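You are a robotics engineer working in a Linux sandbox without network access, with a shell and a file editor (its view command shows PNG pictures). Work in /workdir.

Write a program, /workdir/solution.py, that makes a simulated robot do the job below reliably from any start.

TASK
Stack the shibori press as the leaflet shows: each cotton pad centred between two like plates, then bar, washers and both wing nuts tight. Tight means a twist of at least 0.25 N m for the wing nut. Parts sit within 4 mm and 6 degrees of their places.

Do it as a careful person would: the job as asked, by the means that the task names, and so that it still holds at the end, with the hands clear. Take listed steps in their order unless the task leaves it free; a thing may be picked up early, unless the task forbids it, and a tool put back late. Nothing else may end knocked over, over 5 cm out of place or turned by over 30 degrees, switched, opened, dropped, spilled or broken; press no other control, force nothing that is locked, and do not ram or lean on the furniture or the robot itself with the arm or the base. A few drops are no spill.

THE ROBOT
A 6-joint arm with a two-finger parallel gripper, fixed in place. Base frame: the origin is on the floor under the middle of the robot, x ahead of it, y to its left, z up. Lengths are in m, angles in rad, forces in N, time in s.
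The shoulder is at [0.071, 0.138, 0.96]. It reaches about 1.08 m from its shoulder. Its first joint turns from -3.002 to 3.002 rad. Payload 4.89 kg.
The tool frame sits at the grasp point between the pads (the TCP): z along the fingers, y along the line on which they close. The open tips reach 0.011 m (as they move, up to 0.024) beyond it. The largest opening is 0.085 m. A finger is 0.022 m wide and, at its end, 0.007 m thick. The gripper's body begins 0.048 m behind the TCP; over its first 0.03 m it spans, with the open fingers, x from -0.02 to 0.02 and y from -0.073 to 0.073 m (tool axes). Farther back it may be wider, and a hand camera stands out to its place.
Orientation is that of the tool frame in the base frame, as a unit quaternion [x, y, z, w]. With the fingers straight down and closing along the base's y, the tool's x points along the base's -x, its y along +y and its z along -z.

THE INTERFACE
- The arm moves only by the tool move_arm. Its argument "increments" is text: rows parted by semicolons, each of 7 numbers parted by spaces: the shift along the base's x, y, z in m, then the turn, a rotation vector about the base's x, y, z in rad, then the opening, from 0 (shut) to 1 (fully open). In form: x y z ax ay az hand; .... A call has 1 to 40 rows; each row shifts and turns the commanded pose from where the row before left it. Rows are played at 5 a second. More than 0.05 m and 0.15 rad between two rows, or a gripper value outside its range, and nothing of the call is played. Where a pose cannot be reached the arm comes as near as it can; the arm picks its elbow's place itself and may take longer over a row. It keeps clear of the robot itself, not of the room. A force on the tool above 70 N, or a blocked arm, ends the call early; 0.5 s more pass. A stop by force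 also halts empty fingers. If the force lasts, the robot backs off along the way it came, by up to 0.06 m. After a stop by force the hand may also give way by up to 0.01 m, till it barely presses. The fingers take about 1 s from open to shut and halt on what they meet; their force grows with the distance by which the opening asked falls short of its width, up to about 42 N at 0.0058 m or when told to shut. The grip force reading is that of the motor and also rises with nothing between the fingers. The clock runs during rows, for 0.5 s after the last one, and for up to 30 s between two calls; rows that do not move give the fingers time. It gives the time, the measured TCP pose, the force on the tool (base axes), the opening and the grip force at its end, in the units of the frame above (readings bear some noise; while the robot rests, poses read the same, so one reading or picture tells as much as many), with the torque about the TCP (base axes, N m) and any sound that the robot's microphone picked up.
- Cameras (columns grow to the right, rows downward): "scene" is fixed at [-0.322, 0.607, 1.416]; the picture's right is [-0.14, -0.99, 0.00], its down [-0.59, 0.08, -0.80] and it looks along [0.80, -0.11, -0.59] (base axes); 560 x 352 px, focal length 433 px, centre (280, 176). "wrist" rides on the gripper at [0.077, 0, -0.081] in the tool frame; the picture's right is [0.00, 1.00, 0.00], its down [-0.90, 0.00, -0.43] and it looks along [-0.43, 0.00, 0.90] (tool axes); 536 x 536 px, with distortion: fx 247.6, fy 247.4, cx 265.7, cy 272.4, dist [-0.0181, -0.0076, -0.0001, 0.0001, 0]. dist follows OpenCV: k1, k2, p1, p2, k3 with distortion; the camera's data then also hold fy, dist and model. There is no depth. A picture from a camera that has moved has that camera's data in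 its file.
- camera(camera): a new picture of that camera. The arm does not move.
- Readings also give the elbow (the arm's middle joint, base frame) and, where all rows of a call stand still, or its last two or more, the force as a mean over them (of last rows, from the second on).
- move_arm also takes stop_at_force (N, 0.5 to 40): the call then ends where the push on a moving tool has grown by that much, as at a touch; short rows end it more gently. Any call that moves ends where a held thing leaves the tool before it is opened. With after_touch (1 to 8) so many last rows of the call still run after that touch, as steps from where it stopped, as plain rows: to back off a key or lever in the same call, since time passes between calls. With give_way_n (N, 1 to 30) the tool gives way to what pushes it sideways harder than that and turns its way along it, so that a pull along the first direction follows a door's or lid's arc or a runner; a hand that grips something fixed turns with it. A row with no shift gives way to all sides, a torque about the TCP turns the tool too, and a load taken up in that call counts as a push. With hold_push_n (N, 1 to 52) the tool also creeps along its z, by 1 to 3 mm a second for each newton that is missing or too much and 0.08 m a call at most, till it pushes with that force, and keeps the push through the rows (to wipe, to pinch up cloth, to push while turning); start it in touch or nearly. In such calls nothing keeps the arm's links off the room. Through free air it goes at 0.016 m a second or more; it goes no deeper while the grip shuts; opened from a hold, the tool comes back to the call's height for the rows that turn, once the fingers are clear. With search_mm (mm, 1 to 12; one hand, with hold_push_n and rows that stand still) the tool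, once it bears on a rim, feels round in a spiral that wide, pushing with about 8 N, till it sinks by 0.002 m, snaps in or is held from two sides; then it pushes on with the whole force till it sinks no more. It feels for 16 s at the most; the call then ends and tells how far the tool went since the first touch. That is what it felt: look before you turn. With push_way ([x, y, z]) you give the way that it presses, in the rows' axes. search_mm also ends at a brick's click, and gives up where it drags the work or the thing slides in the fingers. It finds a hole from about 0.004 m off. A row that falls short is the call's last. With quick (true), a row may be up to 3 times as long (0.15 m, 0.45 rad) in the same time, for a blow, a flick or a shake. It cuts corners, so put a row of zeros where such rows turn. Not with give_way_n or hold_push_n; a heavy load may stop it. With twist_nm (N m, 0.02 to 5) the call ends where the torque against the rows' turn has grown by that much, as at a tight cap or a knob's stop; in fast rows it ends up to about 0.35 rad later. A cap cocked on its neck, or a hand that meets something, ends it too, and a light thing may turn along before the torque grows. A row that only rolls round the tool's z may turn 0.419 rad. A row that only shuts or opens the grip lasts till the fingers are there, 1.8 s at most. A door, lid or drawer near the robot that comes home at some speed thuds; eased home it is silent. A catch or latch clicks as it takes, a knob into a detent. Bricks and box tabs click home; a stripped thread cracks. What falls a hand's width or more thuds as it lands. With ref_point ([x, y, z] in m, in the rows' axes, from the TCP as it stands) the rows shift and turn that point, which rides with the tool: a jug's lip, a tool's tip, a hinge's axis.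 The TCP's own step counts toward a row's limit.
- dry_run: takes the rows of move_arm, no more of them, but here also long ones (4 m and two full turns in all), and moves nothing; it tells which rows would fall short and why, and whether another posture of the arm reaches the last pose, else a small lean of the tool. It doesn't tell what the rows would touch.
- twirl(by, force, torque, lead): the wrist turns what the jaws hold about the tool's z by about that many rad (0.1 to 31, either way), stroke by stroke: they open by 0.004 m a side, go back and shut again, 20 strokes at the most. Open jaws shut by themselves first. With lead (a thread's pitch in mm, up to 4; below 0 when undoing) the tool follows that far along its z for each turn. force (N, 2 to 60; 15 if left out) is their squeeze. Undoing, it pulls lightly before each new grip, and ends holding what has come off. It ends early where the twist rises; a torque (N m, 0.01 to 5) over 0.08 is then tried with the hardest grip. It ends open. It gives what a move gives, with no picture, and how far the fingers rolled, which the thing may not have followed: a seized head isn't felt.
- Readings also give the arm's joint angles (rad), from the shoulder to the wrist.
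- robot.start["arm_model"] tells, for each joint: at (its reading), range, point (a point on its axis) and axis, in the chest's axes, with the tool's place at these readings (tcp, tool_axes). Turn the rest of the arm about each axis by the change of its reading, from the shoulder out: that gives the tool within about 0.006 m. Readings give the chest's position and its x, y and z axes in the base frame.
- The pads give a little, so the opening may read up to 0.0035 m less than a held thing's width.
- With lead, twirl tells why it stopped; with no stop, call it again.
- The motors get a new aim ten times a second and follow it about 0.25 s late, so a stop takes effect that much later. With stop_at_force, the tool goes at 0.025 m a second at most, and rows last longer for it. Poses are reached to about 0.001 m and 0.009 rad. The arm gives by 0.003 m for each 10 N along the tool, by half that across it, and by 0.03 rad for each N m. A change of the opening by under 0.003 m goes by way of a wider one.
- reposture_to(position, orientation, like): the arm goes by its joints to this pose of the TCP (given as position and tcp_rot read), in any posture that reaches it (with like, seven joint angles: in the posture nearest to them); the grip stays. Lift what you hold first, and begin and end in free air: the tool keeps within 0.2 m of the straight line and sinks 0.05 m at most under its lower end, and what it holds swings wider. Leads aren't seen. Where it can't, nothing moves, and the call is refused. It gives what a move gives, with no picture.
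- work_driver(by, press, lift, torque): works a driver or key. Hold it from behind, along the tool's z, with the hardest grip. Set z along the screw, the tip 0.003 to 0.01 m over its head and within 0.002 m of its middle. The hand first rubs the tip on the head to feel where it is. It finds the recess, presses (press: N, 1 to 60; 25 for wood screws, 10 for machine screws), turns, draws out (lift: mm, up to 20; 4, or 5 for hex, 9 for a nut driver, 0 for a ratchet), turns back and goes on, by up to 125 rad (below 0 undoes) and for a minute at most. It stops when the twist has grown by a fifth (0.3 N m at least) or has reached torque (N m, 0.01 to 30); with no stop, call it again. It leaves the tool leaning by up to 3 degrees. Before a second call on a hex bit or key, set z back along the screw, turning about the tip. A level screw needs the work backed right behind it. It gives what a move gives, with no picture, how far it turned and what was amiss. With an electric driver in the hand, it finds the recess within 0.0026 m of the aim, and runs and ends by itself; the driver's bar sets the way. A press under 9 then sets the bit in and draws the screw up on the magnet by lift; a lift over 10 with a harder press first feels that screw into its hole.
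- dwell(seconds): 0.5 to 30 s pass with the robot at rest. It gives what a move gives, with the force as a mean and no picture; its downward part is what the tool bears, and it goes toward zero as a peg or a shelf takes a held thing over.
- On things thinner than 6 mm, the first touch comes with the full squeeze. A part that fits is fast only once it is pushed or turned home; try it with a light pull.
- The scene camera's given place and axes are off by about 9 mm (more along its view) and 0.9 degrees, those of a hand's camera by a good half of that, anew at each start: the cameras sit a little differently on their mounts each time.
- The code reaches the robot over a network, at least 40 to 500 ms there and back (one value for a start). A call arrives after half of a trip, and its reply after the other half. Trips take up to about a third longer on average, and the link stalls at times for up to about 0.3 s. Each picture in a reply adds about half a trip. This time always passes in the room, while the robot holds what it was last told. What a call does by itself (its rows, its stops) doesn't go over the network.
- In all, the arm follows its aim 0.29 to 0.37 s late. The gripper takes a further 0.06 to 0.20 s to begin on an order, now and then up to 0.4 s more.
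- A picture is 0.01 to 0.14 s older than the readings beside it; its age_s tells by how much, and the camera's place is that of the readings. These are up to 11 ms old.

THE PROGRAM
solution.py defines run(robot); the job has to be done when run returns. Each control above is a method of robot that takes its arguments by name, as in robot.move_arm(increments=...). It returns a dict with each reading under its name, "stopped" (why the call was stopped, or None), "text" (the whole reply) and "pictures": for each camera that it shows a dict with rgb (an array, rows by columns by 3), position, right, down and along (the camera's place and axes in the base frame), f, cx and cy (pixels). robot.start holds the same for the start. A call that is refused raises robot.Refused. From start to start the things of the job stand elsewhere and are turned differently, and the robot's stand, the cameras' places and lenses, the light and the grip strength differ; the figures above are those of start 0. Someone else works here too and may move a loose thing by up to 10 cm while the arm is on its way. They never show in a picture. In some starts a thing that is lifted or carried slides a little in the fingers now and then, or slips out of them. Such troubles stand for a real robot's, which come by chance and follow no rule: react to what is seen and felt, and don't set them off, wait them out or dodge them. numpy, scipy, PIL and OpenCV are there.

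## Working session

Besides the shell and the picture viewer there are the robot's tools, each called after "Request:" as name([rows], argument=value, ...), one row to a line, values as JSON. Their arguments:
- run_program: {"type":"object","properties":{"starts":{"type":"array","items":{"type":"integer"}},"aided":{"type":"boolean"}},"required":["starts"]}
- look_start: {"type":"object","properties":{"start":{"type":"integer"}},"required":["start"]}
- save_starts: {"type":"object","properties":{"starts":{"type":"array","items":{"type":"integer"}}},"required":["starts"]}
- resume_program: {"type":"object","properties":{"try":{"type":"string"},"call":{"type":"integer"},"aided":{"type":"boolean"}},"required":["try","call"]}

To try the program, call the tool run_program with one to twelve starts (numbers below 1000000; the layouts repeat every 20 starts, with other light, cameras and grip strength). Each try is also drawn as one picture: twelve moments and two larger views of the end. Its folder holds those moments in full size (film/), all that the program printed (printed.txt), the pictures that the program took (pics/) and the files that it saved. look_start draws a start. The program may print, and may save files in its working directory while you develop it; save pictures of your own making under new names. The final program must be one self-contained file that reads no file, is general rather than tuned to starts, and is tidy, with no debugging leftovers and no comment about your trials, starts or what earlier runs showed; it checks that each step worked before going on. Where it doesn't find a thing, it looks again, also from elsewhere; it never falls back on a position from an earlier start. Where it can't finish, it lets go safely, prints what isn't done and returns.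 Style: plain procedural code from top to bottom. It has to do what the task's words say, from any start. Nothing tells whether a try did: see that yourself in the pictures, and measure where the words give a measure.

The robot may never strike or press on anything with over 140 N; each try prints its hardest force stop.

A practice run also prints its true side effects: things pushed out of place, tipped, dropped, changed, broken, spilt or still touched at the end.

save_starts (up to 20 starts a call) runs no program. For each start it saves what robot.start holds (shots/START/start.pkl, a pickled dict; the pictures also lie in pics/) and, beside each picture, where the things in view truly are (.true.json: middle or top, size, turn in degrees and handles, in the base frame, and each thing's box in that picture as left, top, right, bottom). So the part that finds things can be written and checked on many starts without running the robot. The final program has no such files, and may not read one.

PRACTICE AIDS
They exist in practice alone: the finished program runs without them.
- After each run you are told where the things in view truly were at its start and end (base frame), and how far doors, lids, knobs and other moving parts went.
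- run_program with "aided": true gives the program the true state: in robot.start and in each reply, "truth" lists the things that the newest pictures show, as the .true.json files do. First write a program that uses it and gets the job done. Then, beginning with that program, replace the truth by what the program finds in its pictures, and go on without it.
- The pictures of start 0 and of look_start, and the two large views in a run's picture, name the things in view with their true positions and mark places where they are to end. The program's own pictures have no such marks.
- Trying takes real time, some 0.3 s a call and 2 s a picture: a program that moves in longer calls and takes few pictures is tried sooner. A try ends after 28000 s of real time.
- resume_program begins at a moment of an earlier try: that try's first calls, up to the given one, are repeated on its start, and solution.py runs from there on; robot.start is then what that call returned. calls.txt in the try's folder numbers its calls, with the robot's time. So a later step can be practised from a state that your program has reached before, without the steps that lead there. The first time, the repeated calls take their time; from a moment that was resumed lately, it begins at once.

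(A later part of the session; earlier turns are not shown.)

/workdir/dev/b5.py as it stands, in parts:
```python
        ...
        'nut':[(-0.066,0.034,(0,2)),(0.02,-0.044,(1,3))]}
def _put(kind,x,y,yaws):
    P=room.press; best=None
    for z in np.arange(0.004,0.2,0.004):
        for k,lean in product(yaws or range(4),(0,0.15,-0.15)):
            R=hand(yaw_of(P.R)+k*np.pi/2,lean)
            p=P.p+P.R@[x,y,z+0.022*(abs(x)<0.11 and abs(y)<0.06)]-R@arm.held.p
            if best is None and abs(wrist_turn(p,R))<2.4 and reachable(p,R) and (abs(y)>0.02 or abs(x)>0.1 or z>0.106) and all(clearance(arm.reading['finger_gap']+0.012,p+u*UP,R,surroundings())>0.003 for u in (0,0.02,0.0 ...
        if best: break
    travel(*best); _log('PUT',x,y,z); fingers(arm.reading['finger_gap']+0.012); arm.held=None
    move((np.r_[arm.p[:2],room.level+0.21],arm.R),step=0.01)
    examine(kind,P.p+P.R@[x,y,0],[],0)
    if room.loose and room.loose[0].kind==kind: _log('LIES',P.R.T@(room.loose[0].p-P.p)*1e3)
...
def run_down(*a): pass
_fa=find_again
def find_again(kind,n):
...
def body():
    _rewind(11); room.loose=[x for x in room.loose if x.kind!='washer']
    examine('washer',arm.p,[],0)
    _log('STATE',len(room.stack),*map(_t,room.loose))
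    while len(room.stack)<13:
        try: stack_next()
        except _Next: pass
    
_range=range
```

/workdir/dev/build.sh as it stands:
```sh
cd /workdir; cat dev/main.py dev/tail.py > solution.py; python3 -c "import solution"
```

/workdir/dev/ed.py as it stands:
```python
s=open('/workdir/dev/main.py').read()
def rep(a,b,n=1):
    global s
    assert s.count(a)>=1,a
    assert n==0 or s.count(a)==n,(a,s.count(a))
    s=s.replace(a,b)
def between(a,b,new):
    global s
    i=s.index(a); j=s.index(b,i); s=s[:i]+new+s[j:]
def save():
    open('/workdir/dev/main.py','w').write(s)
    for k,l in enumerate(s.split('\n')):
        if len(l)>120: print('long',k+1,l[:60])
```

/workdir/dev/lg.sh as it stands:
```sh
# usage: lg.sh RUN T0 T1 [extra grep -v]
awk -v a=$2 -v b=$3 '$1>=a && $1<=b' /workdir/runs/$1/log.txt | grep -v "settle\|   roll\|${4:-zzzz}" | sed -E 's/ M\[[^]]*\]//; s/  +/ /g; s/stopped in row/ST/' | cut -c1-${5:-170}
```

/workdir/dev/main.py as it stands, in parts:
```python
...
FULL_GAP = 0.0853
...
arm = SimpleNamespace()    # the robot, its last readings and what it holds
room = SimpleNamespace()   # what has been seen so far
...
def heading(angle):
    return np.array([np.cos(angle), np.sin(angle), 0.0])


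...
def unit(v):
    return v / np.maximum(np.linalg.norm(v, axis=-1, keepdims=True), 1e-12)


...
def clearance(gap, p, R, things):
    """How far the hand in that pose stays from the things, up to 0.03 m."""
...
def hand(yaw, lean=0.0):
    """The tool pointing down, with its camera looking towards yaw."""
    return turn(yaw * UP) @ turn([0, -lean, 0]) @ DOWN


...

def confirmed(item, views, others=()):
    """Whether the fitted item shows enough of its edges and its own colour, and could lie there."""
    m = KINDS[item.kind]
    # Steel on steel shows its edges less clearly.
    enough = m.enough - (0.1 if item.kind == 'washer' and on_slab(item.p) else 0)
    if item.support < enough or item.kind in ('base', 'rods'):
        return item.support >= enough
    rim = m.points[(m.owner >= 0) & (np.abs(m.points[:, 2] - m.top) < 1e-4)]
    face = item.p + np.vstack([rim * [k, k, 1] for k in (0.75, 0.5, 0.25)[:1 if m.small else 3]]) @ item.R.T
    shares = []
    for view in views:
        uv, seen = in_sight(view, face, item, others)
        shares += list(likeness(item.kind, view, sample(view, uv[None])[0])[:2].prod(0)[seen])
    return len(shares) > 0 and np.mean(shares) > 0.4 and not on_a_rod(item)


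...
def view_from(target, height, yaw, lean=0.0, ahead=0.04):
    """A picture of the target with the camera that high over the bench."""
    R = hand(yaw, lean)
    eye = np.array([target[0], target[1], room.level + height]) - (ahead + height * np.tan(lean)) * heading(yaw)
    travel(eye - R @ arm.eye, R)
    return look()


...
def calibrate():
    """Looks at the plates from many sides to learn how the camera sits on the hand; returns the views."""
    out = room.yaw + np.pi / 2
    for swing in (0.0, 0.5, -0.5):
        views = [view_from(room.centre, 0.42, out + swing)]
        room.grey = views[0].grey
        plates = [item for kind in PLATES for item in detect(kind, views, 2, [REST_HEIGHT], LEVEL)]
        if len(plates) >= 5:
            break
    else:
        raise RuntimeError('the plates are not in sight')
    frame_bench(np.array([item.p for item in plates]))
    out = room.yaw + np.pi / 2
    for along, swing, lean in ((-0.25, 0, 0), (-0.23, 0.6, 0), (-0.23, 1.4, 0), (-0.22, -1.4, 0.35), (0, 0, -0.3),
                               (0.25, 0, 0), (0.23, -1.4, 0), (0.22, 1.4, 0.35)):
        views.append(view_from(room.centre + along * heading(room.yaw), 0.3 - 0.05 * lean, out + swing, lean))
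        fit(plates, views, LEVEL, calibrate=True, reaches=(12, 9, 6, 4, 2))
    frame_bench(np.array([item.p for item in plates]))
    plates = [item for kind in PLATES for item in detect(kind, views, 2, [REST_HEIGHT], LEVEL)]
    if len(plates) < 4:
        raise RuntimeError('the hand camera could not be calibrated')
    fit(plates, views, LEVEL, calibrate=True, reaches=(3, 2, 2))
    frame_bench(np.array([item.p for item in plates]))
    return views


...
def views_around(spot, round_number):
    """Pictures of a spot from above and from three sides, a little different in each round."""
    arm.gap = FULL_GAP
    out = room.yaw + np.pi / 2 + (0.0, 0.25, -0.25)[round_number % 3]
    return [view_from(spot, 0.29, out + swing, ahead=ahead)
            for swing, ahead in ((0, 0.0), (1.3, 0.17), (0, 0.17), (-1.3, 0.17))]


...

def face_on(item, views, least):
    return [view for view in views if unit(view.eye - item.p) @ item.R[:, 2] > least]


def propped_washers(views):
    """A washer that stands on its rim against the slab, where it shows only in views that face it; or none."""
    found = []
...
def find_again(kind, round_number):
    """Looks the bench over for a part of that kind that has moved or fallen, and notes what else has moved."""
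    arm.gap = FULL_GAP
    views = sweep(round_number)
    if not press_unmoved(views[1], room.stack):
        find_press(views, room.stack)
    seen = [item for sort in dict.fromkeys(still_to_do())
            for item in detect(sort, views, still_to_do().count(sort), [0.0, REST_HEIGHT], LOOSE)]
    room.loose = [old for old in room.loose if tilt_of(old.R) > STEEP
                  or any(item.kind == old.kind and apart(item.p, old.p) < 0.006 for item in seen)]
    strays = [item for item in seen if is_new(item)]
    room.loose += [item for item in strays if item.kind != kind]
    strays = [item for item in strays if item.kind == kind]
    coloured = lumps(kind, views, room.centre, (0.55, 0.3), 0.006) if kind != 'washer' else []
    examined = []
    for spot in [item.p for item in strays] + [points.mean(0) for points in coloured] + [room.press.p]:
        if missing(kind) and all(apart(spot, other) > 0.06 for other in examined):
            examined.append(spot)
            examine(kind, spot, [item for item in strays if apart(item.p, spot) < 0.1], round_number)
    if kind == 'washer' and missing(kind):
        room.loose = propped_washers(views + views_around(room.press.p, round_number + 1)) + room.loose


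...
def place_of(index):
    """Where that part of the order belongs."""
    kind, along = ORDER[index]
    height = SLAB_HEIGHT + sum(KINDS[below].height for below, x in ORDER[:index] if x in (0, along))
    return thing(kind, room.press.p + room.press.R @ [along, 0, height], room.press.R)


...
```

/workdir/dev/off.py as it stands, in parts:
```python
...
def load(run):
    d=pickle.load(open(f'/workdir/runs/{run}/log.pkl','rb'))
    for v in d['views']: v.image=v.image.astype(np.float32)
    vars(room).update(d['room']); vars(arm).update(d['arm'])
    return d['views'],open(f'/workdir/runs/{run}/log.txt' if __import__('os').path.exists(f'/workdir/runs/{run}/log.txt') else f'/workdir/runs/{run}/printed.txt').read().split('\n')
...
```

```bash
cd /workdir/dev; python3 - <<'EOF'
from ed import *
rep("""def face_on(item, views, least):
    return [view for view in views if unit(view.eye - item.p) @ item.R[:, 2] > least]


""","")
rep("""def confirmed(item, views, others=()):""",'''def face_on(item, views, least):
    """The views that look at the item's top with at least that cosine. Edge on, a washer matches any straight edge."""
    return [view for view in views if unit(view.eye - item.p) @ item.R[:, 2] > least]


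def confirmed(item, views, others=()):''')
rep("""    rim = m.points[(m.owner >= 0)""","""    if item.kind == 'washer' and not face_on(item, views, 0.4):
        return False
    rim = m.points[(m.owner >= 0)""")
rep("""        room.loose = propped_washers(views + views_around(room.press.p, round_number + 1)) + room.loose
""","""        out = room.yaw + np.pi / 2
        views += [view_from(room.press.p + along * heading(room.yaw) + across * heading(out), 0.3, out, ahead=0)
                  for along, across in ((-0.13, -0.14), (-0.13, 0.11), (0.13, 0.11), (0.13, -0.14))]
        room.loose = propped_washers(views) + room.loose
""")
save()
s=open('/workdir/dev/b5.py').read()
i=s.index("_SPOTS="); j=s.index("def _put")
s=s[:i]+"""_SPOTS={'washer':[(-0.01,0.044,None)],
        'nut':[(-0.066,0.034,(0,2)),(0.02,-0.044,(1,3))]}
"""+s[j:]
s=s.replace("        except _Next: pass","        except _Next: pass\n        except RuntimeError:\n            if len(room.stack)!=11: raise\n            room.stack.append(place_of(11))")
s=s.replace("if n>3:","if n>2 and kind=='washer' and n>_n[0]+2 or n>7:").replace("_fa=find_again","_fa=find_again; _n=[0]")
open('/workdir/dev/b5.py','w').write(s)
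EOF
python3 - <<'EOF'
import sys; sys.path.insert(0,'/workdir/dev')
from off import *
import glob
# how close the new views come to the leaflet
for f in sorted(glob.glob('/workdir/runs/029_*/log.pkl'))[::2]:
    V,L=load(f.split('/')[-2]); del V
    out=room.yaw+np.pi/2; R=hand(out)
    print('%.0f'%((room.press.p-room.centre)@heading(out)*1e3),[round(clearance(FULL_GAP,np.r_[(room.press.p+a*heading(room.yaw)+0.11*heading(out))[:2],room.level+0.3]-R@arm.eye,R,[room.leaflet])*1e3) for a in (-0.13,0.13)],end='; ')
EOF
python3 resume.py 029_start52 b5.py; cd ..; python3 -c "import solution"
```

```text
79 [30, 30]; 50 [30, 30]; 50 [30, 30]; 83 [30, 30]; 50 [30, 30]; 50 [30, 30]; 
```

Request:
resume_program(try="029_start52", call=534)

```text
start 52: the program ran to its end; ended at 2196 s after 370 calls; force stops 0; side effects: none; picture: runs/036_start52/film.png
truly, at the start (base frame, m): press base middle [0.579, 0.412, 0.824], turned 137.0 degrees; red diamond plate middle [0.394, 0.514, 0.762], turned -45.0 degrees; pleated cotton pad middle [0.732, 0.02, 0.756], turned -135.0 degrees; red diamond plate middle [0.631, 0.129, 0.762], turned -45.0 degrees; yellow round plate middle [0.468, 0.589, 0.762], turned -45.0 degrees; pleated cotton pad middle [0.815, 0.104, 0.756], turned -135.0 degrees; yellow round plate middle [0.78, 0.278, 0.762], turned -45.0 degrees; green square plate middle [0.32, 0.44, 0.762], turned -45.0 degrees; pleated cotton pad middle [0.898, 0.187, 0.756], turned -135.0 degrees; green square plate middle [0.705, 0.203, 0.762], turned -45.0 degrees; clamp bar middle [0.483, 0.292, 0.756], turned -45.0 degrees; steel washer middle [0.214, 0.539, 0.759], turned 135.0 degrees; steel washer middle [0.263, 0.589, 0.759],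 turned 135.0 degrees; wing nut middle [0.316, 0.642, 0.759], turned 135.0 degrees; wing nut middle [0.366, 0.691, 0.759], turned 135.0 degrees
truly, at the end (base frame, m): press base middle [0.579, 0.412, 0.824], turned 138.0 degrees; red diamond plate middle [0.579, 0.412, 0.775], turned -42.0 degrees; pleated cotton pad middle [0.58, 0.413, 0.845], turned 137.0 degrees; red diamond plate middle [0.578, 0.412, 0.797], turned -42.0 degrees; yellow round plate middle [0.579, 0.414, 0.805], turned -43.0 degrees; pleated cotton pad middle [0.579, 0.414, 0.786], turned -42.0 degrees; yellow round plate middle [0.579, 0.413, 0.826], turned -42.0 degrees; green square plate middle [0.578, 0.413, 0.856], turned -42.0 degrees; pleated cotton pad middle [0.58, 0.412, 0.815], turned 137.0 degrees; green square plate middle [0.58, 0.412, 0.834], turned -43.0 degrees; clamp bar middle [0.578, 0.413, 0.867], turned -43.0 degrees; steel washer middle [0.63, 0.365, 0.876], turned -12.0 degrees; steel washer middle [0.527, 0.46, 0.876], turned 54.0 degrees; wing nut middle [0.527, 0.46, 0.895], turned 32.0 degrees; wing nut middle [0.366, 0.691, 0.759], turned 135.0 degrees; press board middle [0.555, 0.364, 0.751], turned -45.0 degrees
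[]
end 2195.8 []
```

```bash
cd /workdir; sh dev/lg.sh 036_start52 1330 2300 'pic\|settle\|conf\|clearest [0-9]* None\|shift_aside\|LIES\|reach_in True\|drag None\|lumps\|lower' 150 | head -70
```

```text
1341.0 PUT -0.01 0.044 0.052000000000000005
1359.2 EXAMINE washer [601.3 451.4 748.3] 9 None []
1413.2 EXAMINE washer [579. 412.2 748.3] 19 None []
1430.9 AGAIN washer 0 nut(316.2 642.0 748.3 y-44.8 t0.0 s0.00) nut(365.8 691.6 748.3 y-45.4 t0.0 s0.00)
1494.7 EXAMINE washer [579. 412.2 748.3] 33 washer(537.4 508.2 769.8 y-38.6 t69.7 s0.47) []
1494.7 at [-95.4 42.7 21.5]
1513.4 EXAMINE washer [537.4 508.2 769.8] 37 washer(598.9 450.1 770.3 y-28.9 t0.0 s0.49) ['washer(537.4 508.1 761.0 y-26.1 t89.4 s0.00)']
1513.4 at [-10.9 41.4 22. ]
1513.4 AGAIN washer 1 washer(598.9 450.1 770.3 y-28.9 t0.0 s0.49) nut(316.2 642.0 748.3 y-44.8 t0.0 s0.00) nut(365.8 691.6 748.3 y-45.4 t0.0 s0.00)
1513.4 clearest 55 (0, array([604.9, 455.9, 800. ]), array([ 0., 0., -100.]))
1565.2 stroke [ 0. 48. -0.] p[636.9 493.1 791.1] F[-0.5 0.3 0.3] gap0.0 
1584.1 EXAMINE washer [636.6 492.6 953.7] 41 None []
1639.3 EXAMINE washer [579. 412.2 748.3] 51 None []
1657.2 AGAIN washer 2 washer(606.0 465.4 759.7 y138.8 t81.9 s0.40) nut(316.2 642.0 748.3 y-44.8 t0.0 s0.00) nut(365.8 691.6 748.3 y-45.4 t0.0 s0.00)
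1657.2 clearest 391 (0, array([604.9, 464.2, 800.8]), array([-20. , -21.8, -95.5]))
1705.3 stroke [-0. 32. -0.] p[626.4 487.5 786.3] F[0.1 0. 0.1] gap0.0 
1724.7 EXAMINE washer [631.7 497. 954.1] 59 washer(613.2 473.2 748.3 y-50.3 t0.0 s0.75) []
1724.7 at [-15.9 68.1 -0. ]
1724.7 clearest 77 (0, array([613.4, 481.8, 779. ]), array([-20. , -21.8, -95.5]))
1759.7 stroke [-0. 20. -0.] p[627.6 497.2 776.8] F[ 0. -0.2 0. ] gap0.0 
1780.9 EXAMINE washer [635.4 504.1 956.4] 63 washer(624.8 486.4 748.3 y-51.3 t0.0 s0.71) []
1780.9 at [-16.2 85.6 -0. ]
1825.6 held [-6.2 0.2 24.7] rot[-0.1 -0.1 3. ] s0.67
1837.5 entered p[627.4 369.4 917.8] F[-1.3 -2.4 1.4] gap23.7 
1839.8 place 11 p[626.8 369.3 896.8] F[ 1.6 -1.7 4.1] gap23.7 z-goal -2.2
1846.9 inspect 11 washer(629.6 365.6 874.3 y-35.2 t0.0 s0.55) (array([-1.1, -0.2, 0. ]), True)
1881.5 PUT -0.066 0.034 0.12000000000000001
1900.0 EXAMINE nut [553.2 481.9 748.3] 71 nut(547.0 474.5 770.3 y48.6 t0.0 s0.46) []
1900.0 at [-65.7 24.4 22. ]
1900.0 clearest 91 (0, array([559.8, 491. , 816.8]), array([-38.1, -41.6, -82.5]))
1951.0 stroke [-50.9 50.9 -0. ] p[557. 562.6 791.1] F[ 0. 0.4 -0.6] gap0.2 
1971.3 EXAMINE nut [542.4 547.9 951.5] 75 nut(561.3 526.6 748.3 y6.2 t0.0 s0.61) []
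1971.3 at [-90.2 72.5 -0. ]
1971.3 clearest 1298 (20, array([577.7, 528.4, 784. ]), array([-29.4, -3.2, -95.5]))
2033.4 set_aside None p[329.8 447.8 785.7] F[-0.7 -0.2 0.1] gap28.6 
2050.7 EXAMINE nut [335.3 452.7 952.4] 79 nut(319.9 438.0 748.3 y45.4 t0.0 s0.67) []
2050.7 at [-208.5 -155.9 -0. ]
2102.6 PUT 0.02 -0.044 0.012
2121.4 EXAMINE nut [564. 366.3 748.3] 84 nut(560.1 367.6 770.3 y-41.9 t0.0 s0.65) []
2121.4 at [ 16.2 -45.7 22. ]
2170.8 held [-6.2 0.4 33.7] rot[ -0.2 -0.2 -91. ] s0.83
2183.8 entered p[531. 454.9 925.2] F[-0.9 -1.3 0.1] gap38.2 
2185.4 place 12 p[530.2 455.4 917.9] F[ 0.5 -1. 0.5] gap38.2 ST 4: the force on the tool changed by as much a z-goal 6.9
2185.4 run_down nut(527.3 459.5 884.3 y31.5 t0.0 s0.00) p[530.2 455.4 917.9] F[ 0.5 -1. 0.5] gap38.2 ST 4: the force on the tool changed by as much a
2195.8 inspect 12 nut(528.0 459.1 884.3 y32.6 t0.0 s0.74) (array([0.7, 0.2, 0. ]), True)
```

```bash
cd /workdir; cp dev/main.py dev/main_v7.py; sh dev/build.sh; tail -3 solution.py | cut -c1-100; grep -c _DROPS solution.py; python3 -m pyflakes dev/main.py 2>/dev/null
```

```text
        _pk.dump(dict(views=_views, room=vars(room), arm={k: v for k, v in vars(arm).items() if k !=
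        print([l[:22] for l in _lines if 'DROPPED' in l])
        print('end', arm.reading['clock'], [l[:24] for l in _lines if 'FAILED' in l or 'NOT ' in l o
0
```

Request:
run_program(starts=[71,72,73,74,75,76,77,78,79,80,81,82])

```text
start 71: the program ran to its end; ended at 1788 s after 843 calls; force stops 0; side effects: none; picture: runs/037_start71/film.png
truly, at the start (base frame, m): press base middle [0.518, 0.572, 0.824], turned -133.0 degrees; red diamond plate middle [0.324, 0.656, 0.762], turned -45.0 degrees; pleated cotton pad middle [0.661, 0.162, 0.756], turned -135.0 degrees; red diamond plate middle [0.56, 0.27, 0.762], turned -45.0 degrees; yellow round plate middle [0.398, 0.73, 0.762], turned -45.0 degrees; pleated cotton pad middle [0.744, 0.245, 0.756], turned -135.0 degrees; yellow round plate middle [0.709, 0.419, 0.762], turned -45.0 degrees; green square plate middle [0.249, 0.582, 0.762], turned -45.0 degrees; pleated cotton pad middle [0.828, 0.328, 0.756], turned -135.0 degrees; green square plate middle [0.635, 0.345, 0.762], turned -45.0 degrees; clamp bar middle [0.412, 0.433, 0.756], turned -45.0 degrees; steel washer middle [0.143, 0.681, 0.759], turned 135.0 degrees; steel washer middle [0.193, 0.73, 0.759], turned 135.0 degrees; wing nut middle [0.246, 0.783, 0.759], turned 135.0 degrees; wing nut middle [0.321, 0.834, 0.759], turned -49.0 degrees; press board middle [0.484, 0.506, 0.751], turned -45.0 degrees
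truly, at the end (base frame, m): press base middle [0.518, 0.572, 0.824], turned -134.0 degrees; red diamond plate middle [0.519, 0.571, 0.775], turned -134.0 degrees; pleated cotton pad middle [0.519, 0.573, 0.845], turned -134.0 degrees; red diamond plate middle [0.518, 0.571, 0.797], turned 46.0 degrees; yellow round plate middle [0.519, 0.572, 0.805], turned -134.0 degrees; pleated cotton pad middle [0.519, 0.572, 0.816], turned -133.0 degrees; yellow round plate middle [0.519, 0.573, 0.827], turned 47.0 degrees; green square plate middle [0.52, 0.572, 0.856], turned -133.0 degrees; pleated cotton pad middle [0.518, 0.572, 0.786], turned -134.0 degrees; green square plate middle [0.519, 0.572, 0.834], turned 47.0 degrees; clamp bar middle [0.518, 0.573, 0.867], turned 46.0 degrees; steel washer middle [0.47, 0.522, 0.876], turned 115.0 degrees; steel washer middle [0.566, 0.623, 0.876], turned 106.0 degrees; wing nut middle [0.47, 0.521, 0.888], turned 161.0 degrees; wing nut middle [0.566, 0.623, 0.887], turned -174.0 degrees; press board middle [0.484, 0.506, 0.751], turned -45.0 degrees
The press is stacked and both wing nuts are tight.
[]
end 1788.3 []

start 72: the program ran to its end; ended at 1750 s after 856 calls; force stops 0; side effects: none; picture: runs/037_start72/film.png
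truly, at the start (base frame, m): press base middle [0.579, 0.412, 0.824], turned 137.0 degrees; red diamond plate middle [0.394, 0.514, 0.762], turned -45.0 degrees; pleated cotton pad middle [0.732, 0.02, 0.756], turned -135.0 degrees; red diamond plate middle [0.631, 0.129, 0.762], turned -45.0 degrees; yellow round plate middle [0.468, 0.589, 0.762], turned -45.0 degrees; pleated cotton pad middle [0.815, 0.104, 0.756], turned -135.0 degrees; yellow round plate middle [0.78, 0.278, 0.762], turned -45.0 degrees; green square plate middle [0.32, 0.44, 0.762], turned -45.0 degrees; pleated cotton pad middle [0.898, 0.187, 0.756], turned -135.0 degrees; green square plate middle [0.705, 0.203, 0.762], turned -45.0 degrees; clamp bar middle [0.483, 0.292, 0.756], turned -45.0 degrees; steel washer middle [0.214, 0.539, 0.759], turned 135.0 degrees; steel washer middle [0.263, 0.589, 0.759], turned 135.0 degrees; wing nut middle [0.316, 0.642, 0.759], turned 135.0 degrees; wing nut middle [0.366, 0.691, 0.759], turned 135.0 degrees; press board middle [0.555, 0.364, 0.751], turned -45.0 degrees
truly, at the end (base frame, m): press base middle [0.579, 0.412, 0.824], turned 137.0 degrees; red diamond plate middle [0.579, 0.411, 0.775], turned -43.0 degrees; pleated cotton pad middle [0.578, 0.412, 0.845], turned 138.0 degrees; red diamond plate middle [0.58, 0.413, 0.797], turned -43.0 degrees; yellow round plate middle [0.58, 0.411, 0.805], turned -43.0 degrees; pleated cotton pad middle [0.579, 0.412, 0.786], turned 137.0 degrees; yellow round plate middle [0.581, 0.412, 0.827], turned -43.0 degrees; green square plate middle [0.579, 0.412, 0.856], turned -42.0 degrees; pleated cotton pad middle [0.58, 0.412, 0.816], turned 137.0 degrees; green square plate middle [0.579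, 0.411, 0.835], turned -43.0 degrees; clamp bar middle [0.579, 0.412, 0.867], turned -42.0 degrees; steel washer middle [0.63, 0.365, 0.876], turned 57.0 degrees; steel washer middle [0.527, 0.46, 0.875], turned 51.0 degrees; wing nut middle [0.528, 0.459, 0.887], turned -17.0 degrees; wing nut middle [0.631, 0.364, 0.888], turned -179.0 degrees; press board middle [0.555, 0.364, 0.751], turned -45.0 degrees
The press is stacked and both wing nuts are tight.
[]
end 1749.5 [' 536.0 PICK FAILED pad(7']

start 73: the program ran to its end; ended at 1874 s after 834 calls; force stops 0; side effects: none; picture: runs/037_start73/film.png
truly, at the start (base frame, m): press base middle [0.48, 0.571, 0.824], turned -45.0 degrees; red diamond plate middle [0.289, 0.691, 0.762], turned -45.0 degrees; pleated cotton pad middle [0.626, 0.197, 0.756], turned -135.0 degrees; red diamond plate middle [0.525, 0.306, 0.762], turned -45.0 degrees; yellow round plate middle [0.363, 0.765, 0.762], turned -45.0 degrees; pleated cotton pad middle [0.709, 0.28, 0.756], turned -135.0 degrees; yellow round plate middle [0.674, 0.454, 0.762], turned -45.0 degrees; green square plate middle [0.214, 0.617, 0.762], turned -45.0 degrees; pleated cotton pad middle [0.793, 0.363, 0.756], turned -135.0 degrees; green square plate middle [0.6, 0.38, 0.762], turned -45.0 degrees; clamp bar middle [0.377, 0.468, 0.756], turned -45.0 degrees; steel washer middle [0.109, 0.716, 0.759], turned 135.0 degrees; steel washer middle [0.158, 0.766, 0.759], turned 135.0 degrees; wing nut middle [0.221, 0.802, 0.759], turned -42.0 degrees; wing nut middle [0.261, 0.868, 0.759], turned 135.0 degrees; press board middle [0.45, 0.541, 0.751], turned -45.0 degrees
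truly, at the end (base frame, m): press base middle [0.48, 0.571, 0.824], turned -45.0 degrees; red diamond plate middle [0.48, 0.569, 0.775], turned -45.0 degrees; pleated cotton pad middle [0.48, 0.572, 0.845], turned 134.0 degrees; red diamond plate middle [0.48, 0.57, 0.797], turned -45.0 degrees; yellow round plate middle [0.481, 0.571, 0.805], turned 135.0 degrees; pleated cotton pad middle [0.48, 0.571, 0.786], turned 135.0 degrees; yellow round plate middle [0.481, 0.57, 0.827], turned -45.0 degrees; green square plate middle [0.479, 0.571, 0.856], turned 135.0 degrees; pleated cotton pad middle [0.482, 0.571, 0.816], turned 135.0 degrees; green square plate middle [0.481, 0.571, 0.834], turned -45.0 degrees; clamp bar middle [0.479, 0.572, 0.867], turned -45.0 degrees; steel washer middle [0.528, 0.521, 0.876], turned -20.0 degrees; steel washer middle [0.43, 0.621, 0.875], turned -162.0 degrees; wing nut middle [0.431, 0.621, 0.887], turned 162.0 degrees; wing nut middle [0.529, 0.521, 0.888], turned -164.0 degrees; press board middle [0.45, 0.541, 0.751], turned -45.0 degrees
The press is stacked and both wing nuts are tight.
[]
end 1873.8 []

start 74: the program ran to its end; ended at 1733 s after 845 calls; force stops 0; side effects: none; picture: runs/037_start74/film.png
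truly, at the start (base frame, m): press base middle [0.522, 0.362, 0.824], turned 47.0 degrees; red diamond plate middle [0.288, 0.479, 0.762], turned -45.0 degrees; pleated cotton pad middle [0.625, -0.015, 0.756], turned -135.0 degrees; red diamond plate middle [0.525, 0.094, 0.762], turned -45.0 degrees; yellow round plate middle [0.362, 0.553, 0.762], turned -45.0 degrees; pleated cotton pad middle [0.709, 0.068, 0.756], turned -135.0 degrees; yellow round plate middle [0.674, 0.242, 0.762], turned -45.0 degrees; green square plate middle [0.214, 0.405, 0.762], turned -45.0 degrees; pleated cotton pad middle [0.792, 0.152, 0.756], turned -135.0 degrees; green square plate middle [0.599, 0.168, 0.762], turned -45.0 degrees; clamp bar middle [0.366, 0.267, 0.756], turned -22.0 degrees; steel washer middle [0.108, 0.504, 0.759], turned 135.0 degrees; steel washer middle [0.157, 0.553, 0.759], turned 135.0 degrees; wing nut middle [0.21, 0.606, 0.759], turned 135.0 degrees; wing nut middle [0.276, 0.668, 0.759], turned -132.0 degrees; press board middle [0.449, 0.329, 0.751], turned -45.0 degrees
truly, at the end (base frame, m): press base middle [0.522, 0.362, 0.824], turned 47.0 degrees; red diamond plate middle [0.522, 0.362, 0.775], turned -133.0 degrees; pleated cotton pad middle [0.522, 0.363, 0.846], turned -133.0 degrees; red diamond plate middle [0.522, 0.363, 0.797], turned 47.0 degrees; yellow round plate middle [0.522, 0.361, 0.827], turned -133.0 degrees; pleated cotton pad middle [0.522, 0.362, 0.816], turned -133.0 degrees; yellow round plate middle [0.523, 0.363, 0.805], turned 47.0 degrees; green square plate middle [0.523, 0.363, 0.856], turned -134.0 degrees; pleated cotton pad middle [0.523, 0.363, 0.786], turned -134.0 degrees; green square plate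 middle [0.522, 0.363, 0.835], turned 47.0 degrees; clamp bar middle [0.522, 0.363, 0.867], turned 47.0 degrees; steel washer middle [0.474, 0.312, 0.876], turned 69.0 degrees; steel washer middle [0.57, 0.414, 0.876], turned 122.0 degrees; wing nut middle [0.474, 0.311, 0.888], turned -177.0 degrees; wing nut middle [0.57, 0.413, 0.887], turned 6.0 degrees; press board middle [0.449, 0.329, 0.751], turned -45.0 degrees
The press is stacked and both wing nuts are tight.
[]
end 1733.4 [' 311.3 PLACE FAILED 3 p[', ' 428.1 PICK FAILED pad(7']

start 75: the program ran to its end; ended at 1812 s after 789 calls; force stops 0; side effects: none; picture: runs/037_start75/film.png
truly, at the start (base frame, m): press base middle [0.655, 0.506, 0.824], turned 133.0 degrees; red diamond plate middle [0.43, 0.62, 0.762], turned -45.0 degrees; pleated cotton pad middle [0.767, 0.126, 0.756], turned -135.0 degrees; red diamond plate middle [0.666, 0.235, 0.762], turned -45.0 degrees; yellow round plate middle [0.504, 0.695, 0.762], turned -45.0 degrees; pleated cotton pad middle [0.85, 0.21, 0.756], turned -135.0 degrees; yellow round plate middle [0.815, 0.384, 0.762], turned -45.0 degrees; green square plate middle [0.355, 0.546, 0.762], turned -45.0 degrees; pleated cotton pad middle [0.934, 0.293, 0.756], turned -135.0 degrees; green square plate middle [0.741, 0.309, 0.762], turned -45.0 degrees; clamp bar middle [0.512, 0.385, 0.756], turned 130.0 degrees; steel washer middle [0.249, 0.645, 0.759], turned 135.0 degrees; steel washer middle [0.299, 0.695, 0.759], turned 135.0 degrees; wing nut middle [0.352, 0.748, 0.759], turned 135.0 degrees; wing nut middle [0.401, 0.797, 0.759], turned 135.0 degrees; press board middle [0.59, 0.47, 0.751], turned -45.0 degrees
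truly, at the end (base frame, m): press base middle [0.655, 0.505, 0.824], turned 133.0 degrees; red diamond plate middle [0.655, 0.505, 0.775], turned -47.0 degrees; pleated cotton pad middle [0.655, 0.506, 0.845], turned 133.0 degrees; red diamond plate middle [0.655, 0.506, 0.797], turned -47.0 degrees; yellow round plate middle [0.656, 0.505, 0.827], turned 132.0 degrees; pleated cotton pad middle [0.656, 0.505, 0.816], turned 132.0 degrees; yellow round plate middle [0.657, 0.505, 0.805], turned -47.0 degrees; green square plate middle [0.654, 0.505, 0.856], turned 133.0 degrees; pleated cotton pad middle [0.655, 0.506, 0.786], turned 133.0 degrees; green square plate middle [0.656, 0.505, 0.835], turned -47.0 degrees; clamp bar middle [0.654, 0.506, 0.867], turned 133.0 degrees; steel washer middle [0.702, 0.455, 0.876], turned 21.0 degrees; steel washer middle [0.607, 0.557, 0.876], turned 19.0 degrees; wing nut middle [0.703, 0.454, 0.888], turned 159.0 degrees; wing nut middle [0.608, 0.557, 0.887], turned -1.0 degrees; press board middle [0.59, 0.47, 0.751], turned -45.0 degrees
The press is stacked and both wing nuts are tight.
[]
end 1811.4 []

start 76: the program ran to its end; ended at 1965 s after 949 calls; force stops 0; side effects: none; picture: runs/037_start76/film.png
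truly, at the start (base frame, m): press base middle [0.367, 0.464, 0.824], turned -45.0 degrees; red diamond plate middle [0.177, 0.586, 0.762], turned -45.0 degrees; pleated cotton pad middle [0.511, 0.089, 0.756], turned -135.0 degrees; red diamond plate middle [0.411, 0.199, 0.762], turned -45.0 degrees; yellow round plate middle [0.252, 0.66, 0.762], turned -45.0 degrees; pleated cotton pad middle [0.595, 0.172, 0.756], turned -135.0 degrees; yellow round plate middle [0.561, 0.346, 0.762], turned -45.0 degrees; green square plate middle [0.103, 0.512, 0.762], turned -45.0 degrees; pleated cotton pad middle [0.679, 0.255, 0.756], turned -135.0 degrees; green square plate middle [0.486, 0.272, 0.762], turned -45.0 degrees; clamp bar middle [0.268, 0.333, 0.756], turned 165.0 degrees; steel washer middle [-0.003, 0.612, 0.759], turned 135.0 degrees; steel washer middle [0.047, 0.661, 0.759], turned 135.0 degrees; wing nut middle [0.101, 0.714, 0.759], turned 135.0 degrees; wing nut middle [0.151, 0.763, 0.759], turned 135.0 degrees; press board middle [0.337, 0.435, 0.751], turned -45.0 degrees
truly, at the end (base frame, m): press base middle [0.367, 0.464, 0.824], turned -46.0 degrees; red diamond plate middle [0.367, 0.463, 0.775], turned -46.0 degrees; pleated cotton pad middle [0.366, 0.465, 0.845], turned 133.0 degrees; red diamond plate middle [0.367, 0.465, 0.797], turned -46.0 degrees; yellow round plate middle [0.366, 0.465, 0.805], turned 135.0 degrees; pleated cotton pad middle [0.367, 0.464, 0.786], turned -45.0 degrees; yellow round plate middle [0.368, 0.464, 0.827], turned -46.0 degrees; green square plate middle [0.367, 0.465, 0.856], turned 134.0 degrees; pleated cotton pad middle [0.367, 0.465, 0.816], turned 135.0 degrees; green square plate middle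 [0.368, 0.464, 0.835], turned -46.0 degrees; clamp bar middle [0.367, 0.465, 0.867], turned 134.0 degrees; steel washer middle [0.415, 0.414, 0.876], turned 99.0 degrees; steel washer middle [0.318, 0.514, 0.875], turned -159.0 degrees; wing nut middle [0.318, 0.514, 0.887], turned -1.0 degrees; wing nut middle [0.416, 0.414, 0.888], turned -166.0 degrees; press board middle [0.337, 0.434, 0.751], turned -45.0 degrees
The press is stacked and both wing nuts are tight.
[]
end 1965.2 [' 181.4 PICK FAILED pad(5', ' 504.8 PLACE FAILED 6 p[', ' 884.2 PICK FAILED bar(2']

start 77: the program ran to its end; ended at 1599 s after 828 calls; force stops 0; side effects: none; picture: runs/037_start77/film.png
truly, at the start (base frame, m): press base middle [0.506, 0.491, 0.824], turned 63.0 degrees; red diamond plate middle [0.288, 0.62, 0.762], turned -45.0 degrees; pleated cotton pad middle [0.625, 0.126, 0.756], turned -135.0 degrees; red diamond plate middle [0.525, 0.235, 0.762], turned -45.0 degrees; yellow round plate middle [0.362, 0.695, 0.762], turned -45.0 degrees; pleated cotton pad middle [0.709, 0.21, 0.756], turned -135.0 degrees; yellow round plate middle [0.674, 0.384, 0.762], turned -45.0 degrees; green square plate middle [0.214, 0.546, 0.762], turned -45.0 degrees; pleated cotton pad middle [0.792, 0.293, 0.756], turned -135.0 degrees; green square plate middle [0.599, 0.309, 0.762], turned -45.0 degrees; clamp bar middle [0.377, 0.398, 0.756], turned -45.0 degrees; steel washer middle [0.108, 0.645, 0.759], turned 135.0 degrees; steel washer middle [0.157, 0.695, 0.759], turned 135.0 degrees; wing nut middle [0.21, 0.748, 0.759], turned 135.0 degrees; wing nut middle [0.26, 0.797, 0.759], turned 135.0 degrees; press board middle [0.449, 0.47, 0.751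], turned -45.0 degrees
truly, at the end (base frame, m): press base middle [0.506, 0.491, 0.824], turned 62.0 degrees; red diamond plate middle [0.506, 0.491, 0.775], turned -119.0 degrees; pleated cotton pad middle [0.506, 0.492, 0.845], turned -117.0 degrees; red diamond plate middle [0.506, 0.49, 0.797], turned 62.0 degrees; yellow round plate middle [0.504, 0.49, 0.827], turned -117.0 degrees; pleated cotton pad middle [0.506, 0.491, 0.786], turned -117.0 degrees; yellow round plate middle [0.507, 0.492, 0.805], turned 62.0 degrees; green square plate middle [0.507, 0.491, 0.856], turned -117.0 degrees; pleated cotton pad middle [0.502, 0.483, 0.816], turned -119.0 degrees; green square plate middle [0.507, 0.492, 0.835], turned 63.0 degrees; clamp bar middle [0.507, 0.491, 0.867], turned 62.0 degrees; steel washer middle [0.474, 0.429, 0.876], turned 78.0 degrees; steel washer middle [0.539, 0.553, 0.875], turned 130.0 degrees; wing nut middle [0.538, 0.553, 0.887], turned -1.0 degrees; wing nut middle [0.474, 0.429, 0.888], turned -166.0 degrees; press board middle [0.449, 0.47, 0.751], turned -45.0 degrees
The press is stacked and both wing nuts are tight.
[]
end 1599.3 []

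start 78: the program ran to its end; ended at 1722 s after 769 calls; force stops 0; side effects: none; picture: runs/037_start78/film.png
truly, at the start (base frame, m): press base middle [0.514, 0.465, 0.824], turned -45.0 degrees; red diamond plate middle [0.324, 0.585, 0.762], turned -45.0 degrees; pleated cotton pad middle [0.661, 0.091, 0.756], turned -135.0 degrees; red diamond plate middle [0.56, 0.2, 0.762], turned -45.0 degrees; yellow round plate middle [0.398, 0.659, 0.762], turned -45.0 degrees; pleated cotton pad middle [0.744, 0.174, 0.756], turned -135.0 degrees; yellow round plate middle [0.709, 0.348, 0.762], turned -45.0 degrees; green square plate middle [0.249, 0.511, 0.762], turned -45.0 degrees; pleated cotton pad middle [0.828, 0.258, 0.756], turned -135.0 degrees; green square plate middle [0.635, 0.274, 0.762], turned -45.0 degrees; clamp bar middle [0.412, 0.362, 0.756], turned -45.0 degrees; steel washer middle [0.143, 0.61, 0.759], turned 135.0 degrees; steel washer middle [0.193, 0.659, 0.759], turned 135.0 degrees; wing nut middle [0.246, 0.712, 0.759], turned 135.0 degrees; wing nut middle [0.295, 0.762, 0.759], turned 135.0 degrees
truly, at the end (base frame, m): press base middle [0.514, 0.465, 0.824], turned -45.0 degrees; red diamond plate middle [0.515, 0.465, 0.775], turned -46.0 degrees; pleated cotton pad middle [0.514, 0.465, 0.845], turned 134.0 degrees; red diamond plate middle [0.514, 0.465, 0.797], turned -45.0 degrees; yellow round plate middle [0.516, 0.464, 0.805], turned 135.0 degrees; pleated cotton pad middle [0.514, 0.465, 0.786], turned 134.0 degrees; yellow round plate middle [0.515, 0.464, 0.827], turned -45.0 degrees; green square plate middle [0.514, 0.465, 0.856], turned 135.0 degrees; pleated cotton pad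 middle [0.515, 0.465, 0.816], turned 134.0 degrees; green square plate middle [0.514, 0.465, 0.835], turned -46.0 degrees; clamp bar middle [0.513, 0.465, 0.867], turned -46.0 degrees; steel washer middle [0.563, 0.415, 0.876], turned 20.0 degrees; steel washer middle [0.464, 0.515, 0.875], turned 18.0 degrees; wing nut middle [0.465, 0.514, 0.887], turned -22.0 degrees; wing nut middle [0.563, 0.415, 0.888], turned -173.0 degrees; press board middle [0.484, 0.435, 0.751], turned -45.0 degrees
The press is stacked and both wing nuts are tight.
[]
end 1722.0 []

start 79: the program ran to its end; ended at 1782 s after 841 calls; force stops 0; side effects: none; picture: runs/037_start79/film.png
truly, at the start (base frame, m): press base middle [0.544, 0.496, 0.824], turned -44.0 degrees; red diamond plate middle [0.351, 0.614, 0.762], turned -44.0 degrees; pleated cotton pad middle [0.695, 0.124, 0.756], turned -134.0 degrees; red diamond plate middle [0.593, 0.232, 0.762], turned -44.0 degrees; yellow round plate middle [0.425, 0.689, 0.762], turned -44.0 degrees; pleated cotton pad middle [0.777, 0.209, 0.756], turned -134.0 degrees; yellow round plate middle [0.74, 0.382, 0.762], turned -44.0 degrees; green square plate middle [0.278, 0.539, 0.762], turned -44.0 degrees; pleated cotton pad middle [0.86, 0.293, 0.756], turned -134.0 degrees; green square plate middle [0.666, 0.307, 0.762], turned -44.0 degrees; clamp bar middle [0.453, 0.382, 0.756], turned -6.0 degrees; steel washer middle [0.171, 0.637, 0.759], turned 136.0 degrees; steel washer middle [0.22, 0.687, 0.759], turned 136.0 degrees; wing nut middle [0.282, 0.73, 0.759], turned 46.0 degrees; wing nut middle [0.321, 0.791, 0.759], turned 136.0 degrees
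truly, at the end (base frame, m): press base middle [0.543, 0.496, 0.824], turned -45.0 degrees; red diamond plate middle [0.544, 0.496, 0.775], turned -44.0 degrees; pleated cotton pad middle [0.544, 0.496, 0.845], turned 135.0 degrees; red diamond plate middle [0.544, 0.496, 0.797], turned -45.0 degrees; yellow round plate middle [0.544, 0.496, 0.827], turned 136.0 degrees; pleated cotton pad middle [0.543, 0.497, 0.786], turned 135.0 degrees; yellow round plate middle [0.544, 0.495, 0.805], turned -44.0 degrees; green square plate middle [0.543, 0.496, 0.856], turned 136.0 degrees; pleated cotton pad middle [0.544, 0.496, 0.816], turned 136.0 degrees; green square plate middle [0.544, 0.496, 0.835], turned -44.0 degrees; clamp bar middle [0.544, 0.497, 0.867], turned -44.0 degrees; steel washer middle [0.592, 0.448, 0.876], turned 23.0 degrees; steel washer middle [0.492, 0.546, 0.876], turned -22.0 degrees; wing nut middle [0.494, 0.546, 0.887], turned -179.0 degrees; wing nut middle [0.593, 0.447, 0.888], turned -169.0 degrees; press board middle [0.514, 0.466, 0.751], turned -44.0 degrees
The press is stacked and both wing nuts are tight.
[]
end 1781.8 []

start 80: the program ran to its end; ended at 1791 s after 861 calls; force stops 0; side effects: none; picture: runs/037_start80/film.png
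truly, at the start (base frame, m): press base middle [0.599, 0.61, 0.824], turned 142.0 degrees; red diamond plate middle [0.359, 0.691, 0.762], turned -45.0 degrees; pleated cotton pad middle [0.696, 0.197, 0.756], turned -135.0 degrees; red diamond plate middle [0.596, 0.306, 0.762], turned -45.0 degrees; yellow round plate middle [0.433, 0.765, 0.762], turned -45.0 degrees; pleated cotton pad middle [0.78, 0.28, 0.756], turned -135.0 degrees; yellow round plate middle [0.744, 0.454, 0.762], turned -45.0 degrees; green square plate middle [0.285, 0.617, 0.762], turned -45.0 degrees; pleated cotton pad middle [0.864, 0.382, 0.756], turned -136.0 degrees; green square plate middle [0.67, 0.38, 0.762], turned -45.0 degrees; clamp bar middle [0.447, 0.468, 0.756], turned -45.0 degrees; steel washer middle [0.179, 0.716, 0.759], turned 135.0 degrees; steel washer middle [0.228, 0.765, 0.759], turned 135.0 degrees; wing nut middle [0.295, 0.818, 0.759], turned -129.0 degrees; wing nut middle [0.331, 0.868, 0.759], turned 135.0 degrees
truly, at the end (base frame, m): press base middle [0.599, 0.61, 0.824], turned 142.0 degrees; red diamond plate middle [0.6, 0.61, 0.775], turned -37.0 degrees; pleated cotton pad middle [0.597, 0.611, 0.845], turned 141.0 degrees; red diamond plate middle [0.599, 0.611, 0.797], turned -37.0 degrees; yellow round plate middle [0.598, 0.61, 0.827], turned 142.0 degrees; pleated cotton pad middle [0.6, 0.61, 0.816], turned 142.0 degrees; yellow round plate middle [0.6, 0.61, 0.805], turned -38.0 degrees; green square plate middle [0.598, 0.611, 0.856], turned 142.0 degrees; pleated cotton pad middle [0.598, 0.612, 0.786], turned 142.0 degrees; green square plate middle [0.599, 0.61, 0.834], turned -38.0 degrees; clamp bar middle [0.597, 0.611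, 0.867], turned -38.0 degrees; steel washer middle [0.653, 0.567, 0.876], turned 9.0 degrees; steel washer middle [0.543, 0.654, 0.876], turned 17.0 degrees; wing nut middle [0.544, 0.653, 0.887], turned -163.0 degrees; wing nut middle [0.654, 0.567, 0.888], turned 125.0 degrees; shibori press leaflet middle [0.741, 0.732, 0.873], turned -46.0 degrees
The press is stacked and both wing nuts are tight.
[]
end 1791.0 []

start 81: the program ran to its end; ended at 1874 s after 915 calls; force stops 0; side effects: none; picture: runs/037_start81/film.png
truly, at the start (base frame, m): press base middle [0.526, 0.32, 0.824], turned -102.0 degrees; red diamond plate middle [0.324, 0.444, 0.762], turned -45.0 degrees; pleated cotton pad middle [0.661, -0.051, 0.756], turned -135.0 degrees; red diamond plate middle [0.56, 0.058, 0.762], turned -45.0 degrees; yellow round plate middle [0.398, 0.518, 0.762], turned -45.0 degrees; pleated cotton pad middle [0.744, 0.033, 0.756], turned -135.0 degrees; yellow round plate middle [0.709, 0.207, 0.762], turned -45.0 degrees; green square plate middle [0.249, 0.369, 0.762], turned -45.0 degrees; pleated cotton pad middle [0.828, 0.116, 0.756], turned -135.0 degrees; green square plate middle [0.635, 0.133, 0.762], turned -45.0 degrees; clamp bar middle [0.412, 0.221, 0.756], turned -45.0 degrees; steel washer middle [0.143, 0.468, 0.759], turned 135.0 degrees; steel washer middle [0.193, 0.518, 0.759], turned 135.0 degrees; wing nut middle [0.246, 0.571, 0.759], turned 135.0 degrees; wing nut middle [0.295, 0.62, 0.759], turned 135.0 degrees
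truly, at the end (base frame, m): press base middle [0.526, 0.319, 0.824], turned -102.0 degrees; red diamond plate middle [0.526, 0.32, 0.775], turned -102.0 degrees; pleated cotton pad middle [0.526, 0.321, 0.845], turned -102.0 degrees; red diamond plate middle [0.526, 0.32, 0.797], turned 78.0 degrees; yellow round plate middle [0.528, 0.32, 0.827], turned 78.0 degrees; pleated cotton pad middle [0.528, 0.321, 0.786], turned -103.0 degrees; yellow round plate middle [0.525, 0.319, 0.805], turned 78.0 degrees; green square plate middle [0.527, 0.32, 0.856], turned 78.0 degrees; pleated cotton pad middle [0.527, 0.319, 0.816], turned -103.0 degrees; green square plate middle [0.526, 0.319, 0.835], turned 78.0 degrees; clamp bar middle [0.527, 0.32, 0.867], turned 78.0 degrees; steel washer middle [0.512, 0.251, 0.876], turned 89.0 degrees; steel washer middle [0.541, 0.389, 0.876], turned 162.0 degrees; wing nut middle [0.54, 0.388, 0.887], turned -8.0 degrees; wing nut middle [0.512, 0.251, 0.888], turned 174.0 degrees; press board middle [0.484, 0.293, 0.751], turned -45.0 degrees
The press is stacked and both wing nuts are tight.
[]
end 1873.4 [' 260.9 PLACE FAILED 2 p[', ' 336.4 PLACE FAILED 2 p[', ' 761.0 PLACE FAILED 8 p[']

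start 82: the program ran to its end; ended at 1702 s after 831 calls; force stops 0; side effects: none; picture: runs/037_start82/film.png
truly, at the start (base frame, m): press base middle [0.573, 0.525, 0.824], turned -11.0 degrees; red diamond plate middle [0.359, 0.62, 0.762], turned -45.0 degrees; pleated cotton pad middle [0.696, 0.126, 0.756], turned -135.0 degrees; red diamond plate middle [0.596, 0.235, 0.762], turned -45.0 degrees; yellow round plate middle [0.433, 0.695, 0.762], turned -45.0 degrees; pleated cotton pad middle [0.78, 0.21, 0.756], turned -135.0 degrees; yellow round plate middle [0.744, 0.384, 0.762], turned -45.0 degrees; green square plate middle [0.285, 0.546, 0.762], turned -45.0 degrees; pleated cotton pad middle [0.863, 0.293, 0.756], turned -135.0 degrees; green square plate middle [0.67, 0.309, 0.762], turned -45.0 degrees; clamp bar middle [0.427, 0.424, 0.756], turned 163.0 degrees; steel washer middle [0.179, 0.645, 0.759], turned 135.0 degrees; steel washer middle [0.228, 0.695, 0.759], turned 135.0 degrees; wing nut middle [0.281, 0.748, 0.759], turned 135.0 degrees; wing nut middle [0.331, 0.797, 0.759], turned 135.0 degrees; press board middle [0.52, 0.47, 0.751], turned -45.0 degrees
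truly, at the end (base frame, m): press base middle [0.573, 0.525, 0.824], turned -11.0 degrees; red diamond plate middle [0.574, 0.524, 0.775], turned 169.0 degrees; pleated cotton pad middle [0.571, 0.525, 0.845], turned 169.0 degrees; red diamond plate middle [0.572, 0.524, 0.797], turned -11.0 degrees; yellow round plate middle [0.574, 0.524, 0.805], turned 169.0 degrees; pleated cotton pad middle [0.573, 0.525, 0.816], turned 170.0 degrees; yellow round plate middle [0.574, 0.525, 0.826], turned -11.0 degrees; green square plate middle [0.572, 0.524, 0.856], turned 169.0 degrees; pleated cotton pad middle [0.573, 0.525, 0.786], turned 169.0 degrees; green square plate middle [0.572, 0.525, 0.834], turned -11.0 degrees; clamp bar middle [0.571, 0.524, 0.867], turned 169.0 degrees; steel washer middle [0.641, 0.511, 0.876], turned 48.0 degrees; steel washer middle [0.503, 0.538, 0.875], turned 44.0 degrees; wing nut middle [0.642, 0.512, 0.888], turned 122.0 degrees; wing nut middle [0.504, 0.538, 0.887], turned -10.0 degrees; press board middle [0.52, 0.47, 0.751], turned -45.0 degrees
The press is stacked and both wing nuts are tight.
[]
end 1701.6 []
```

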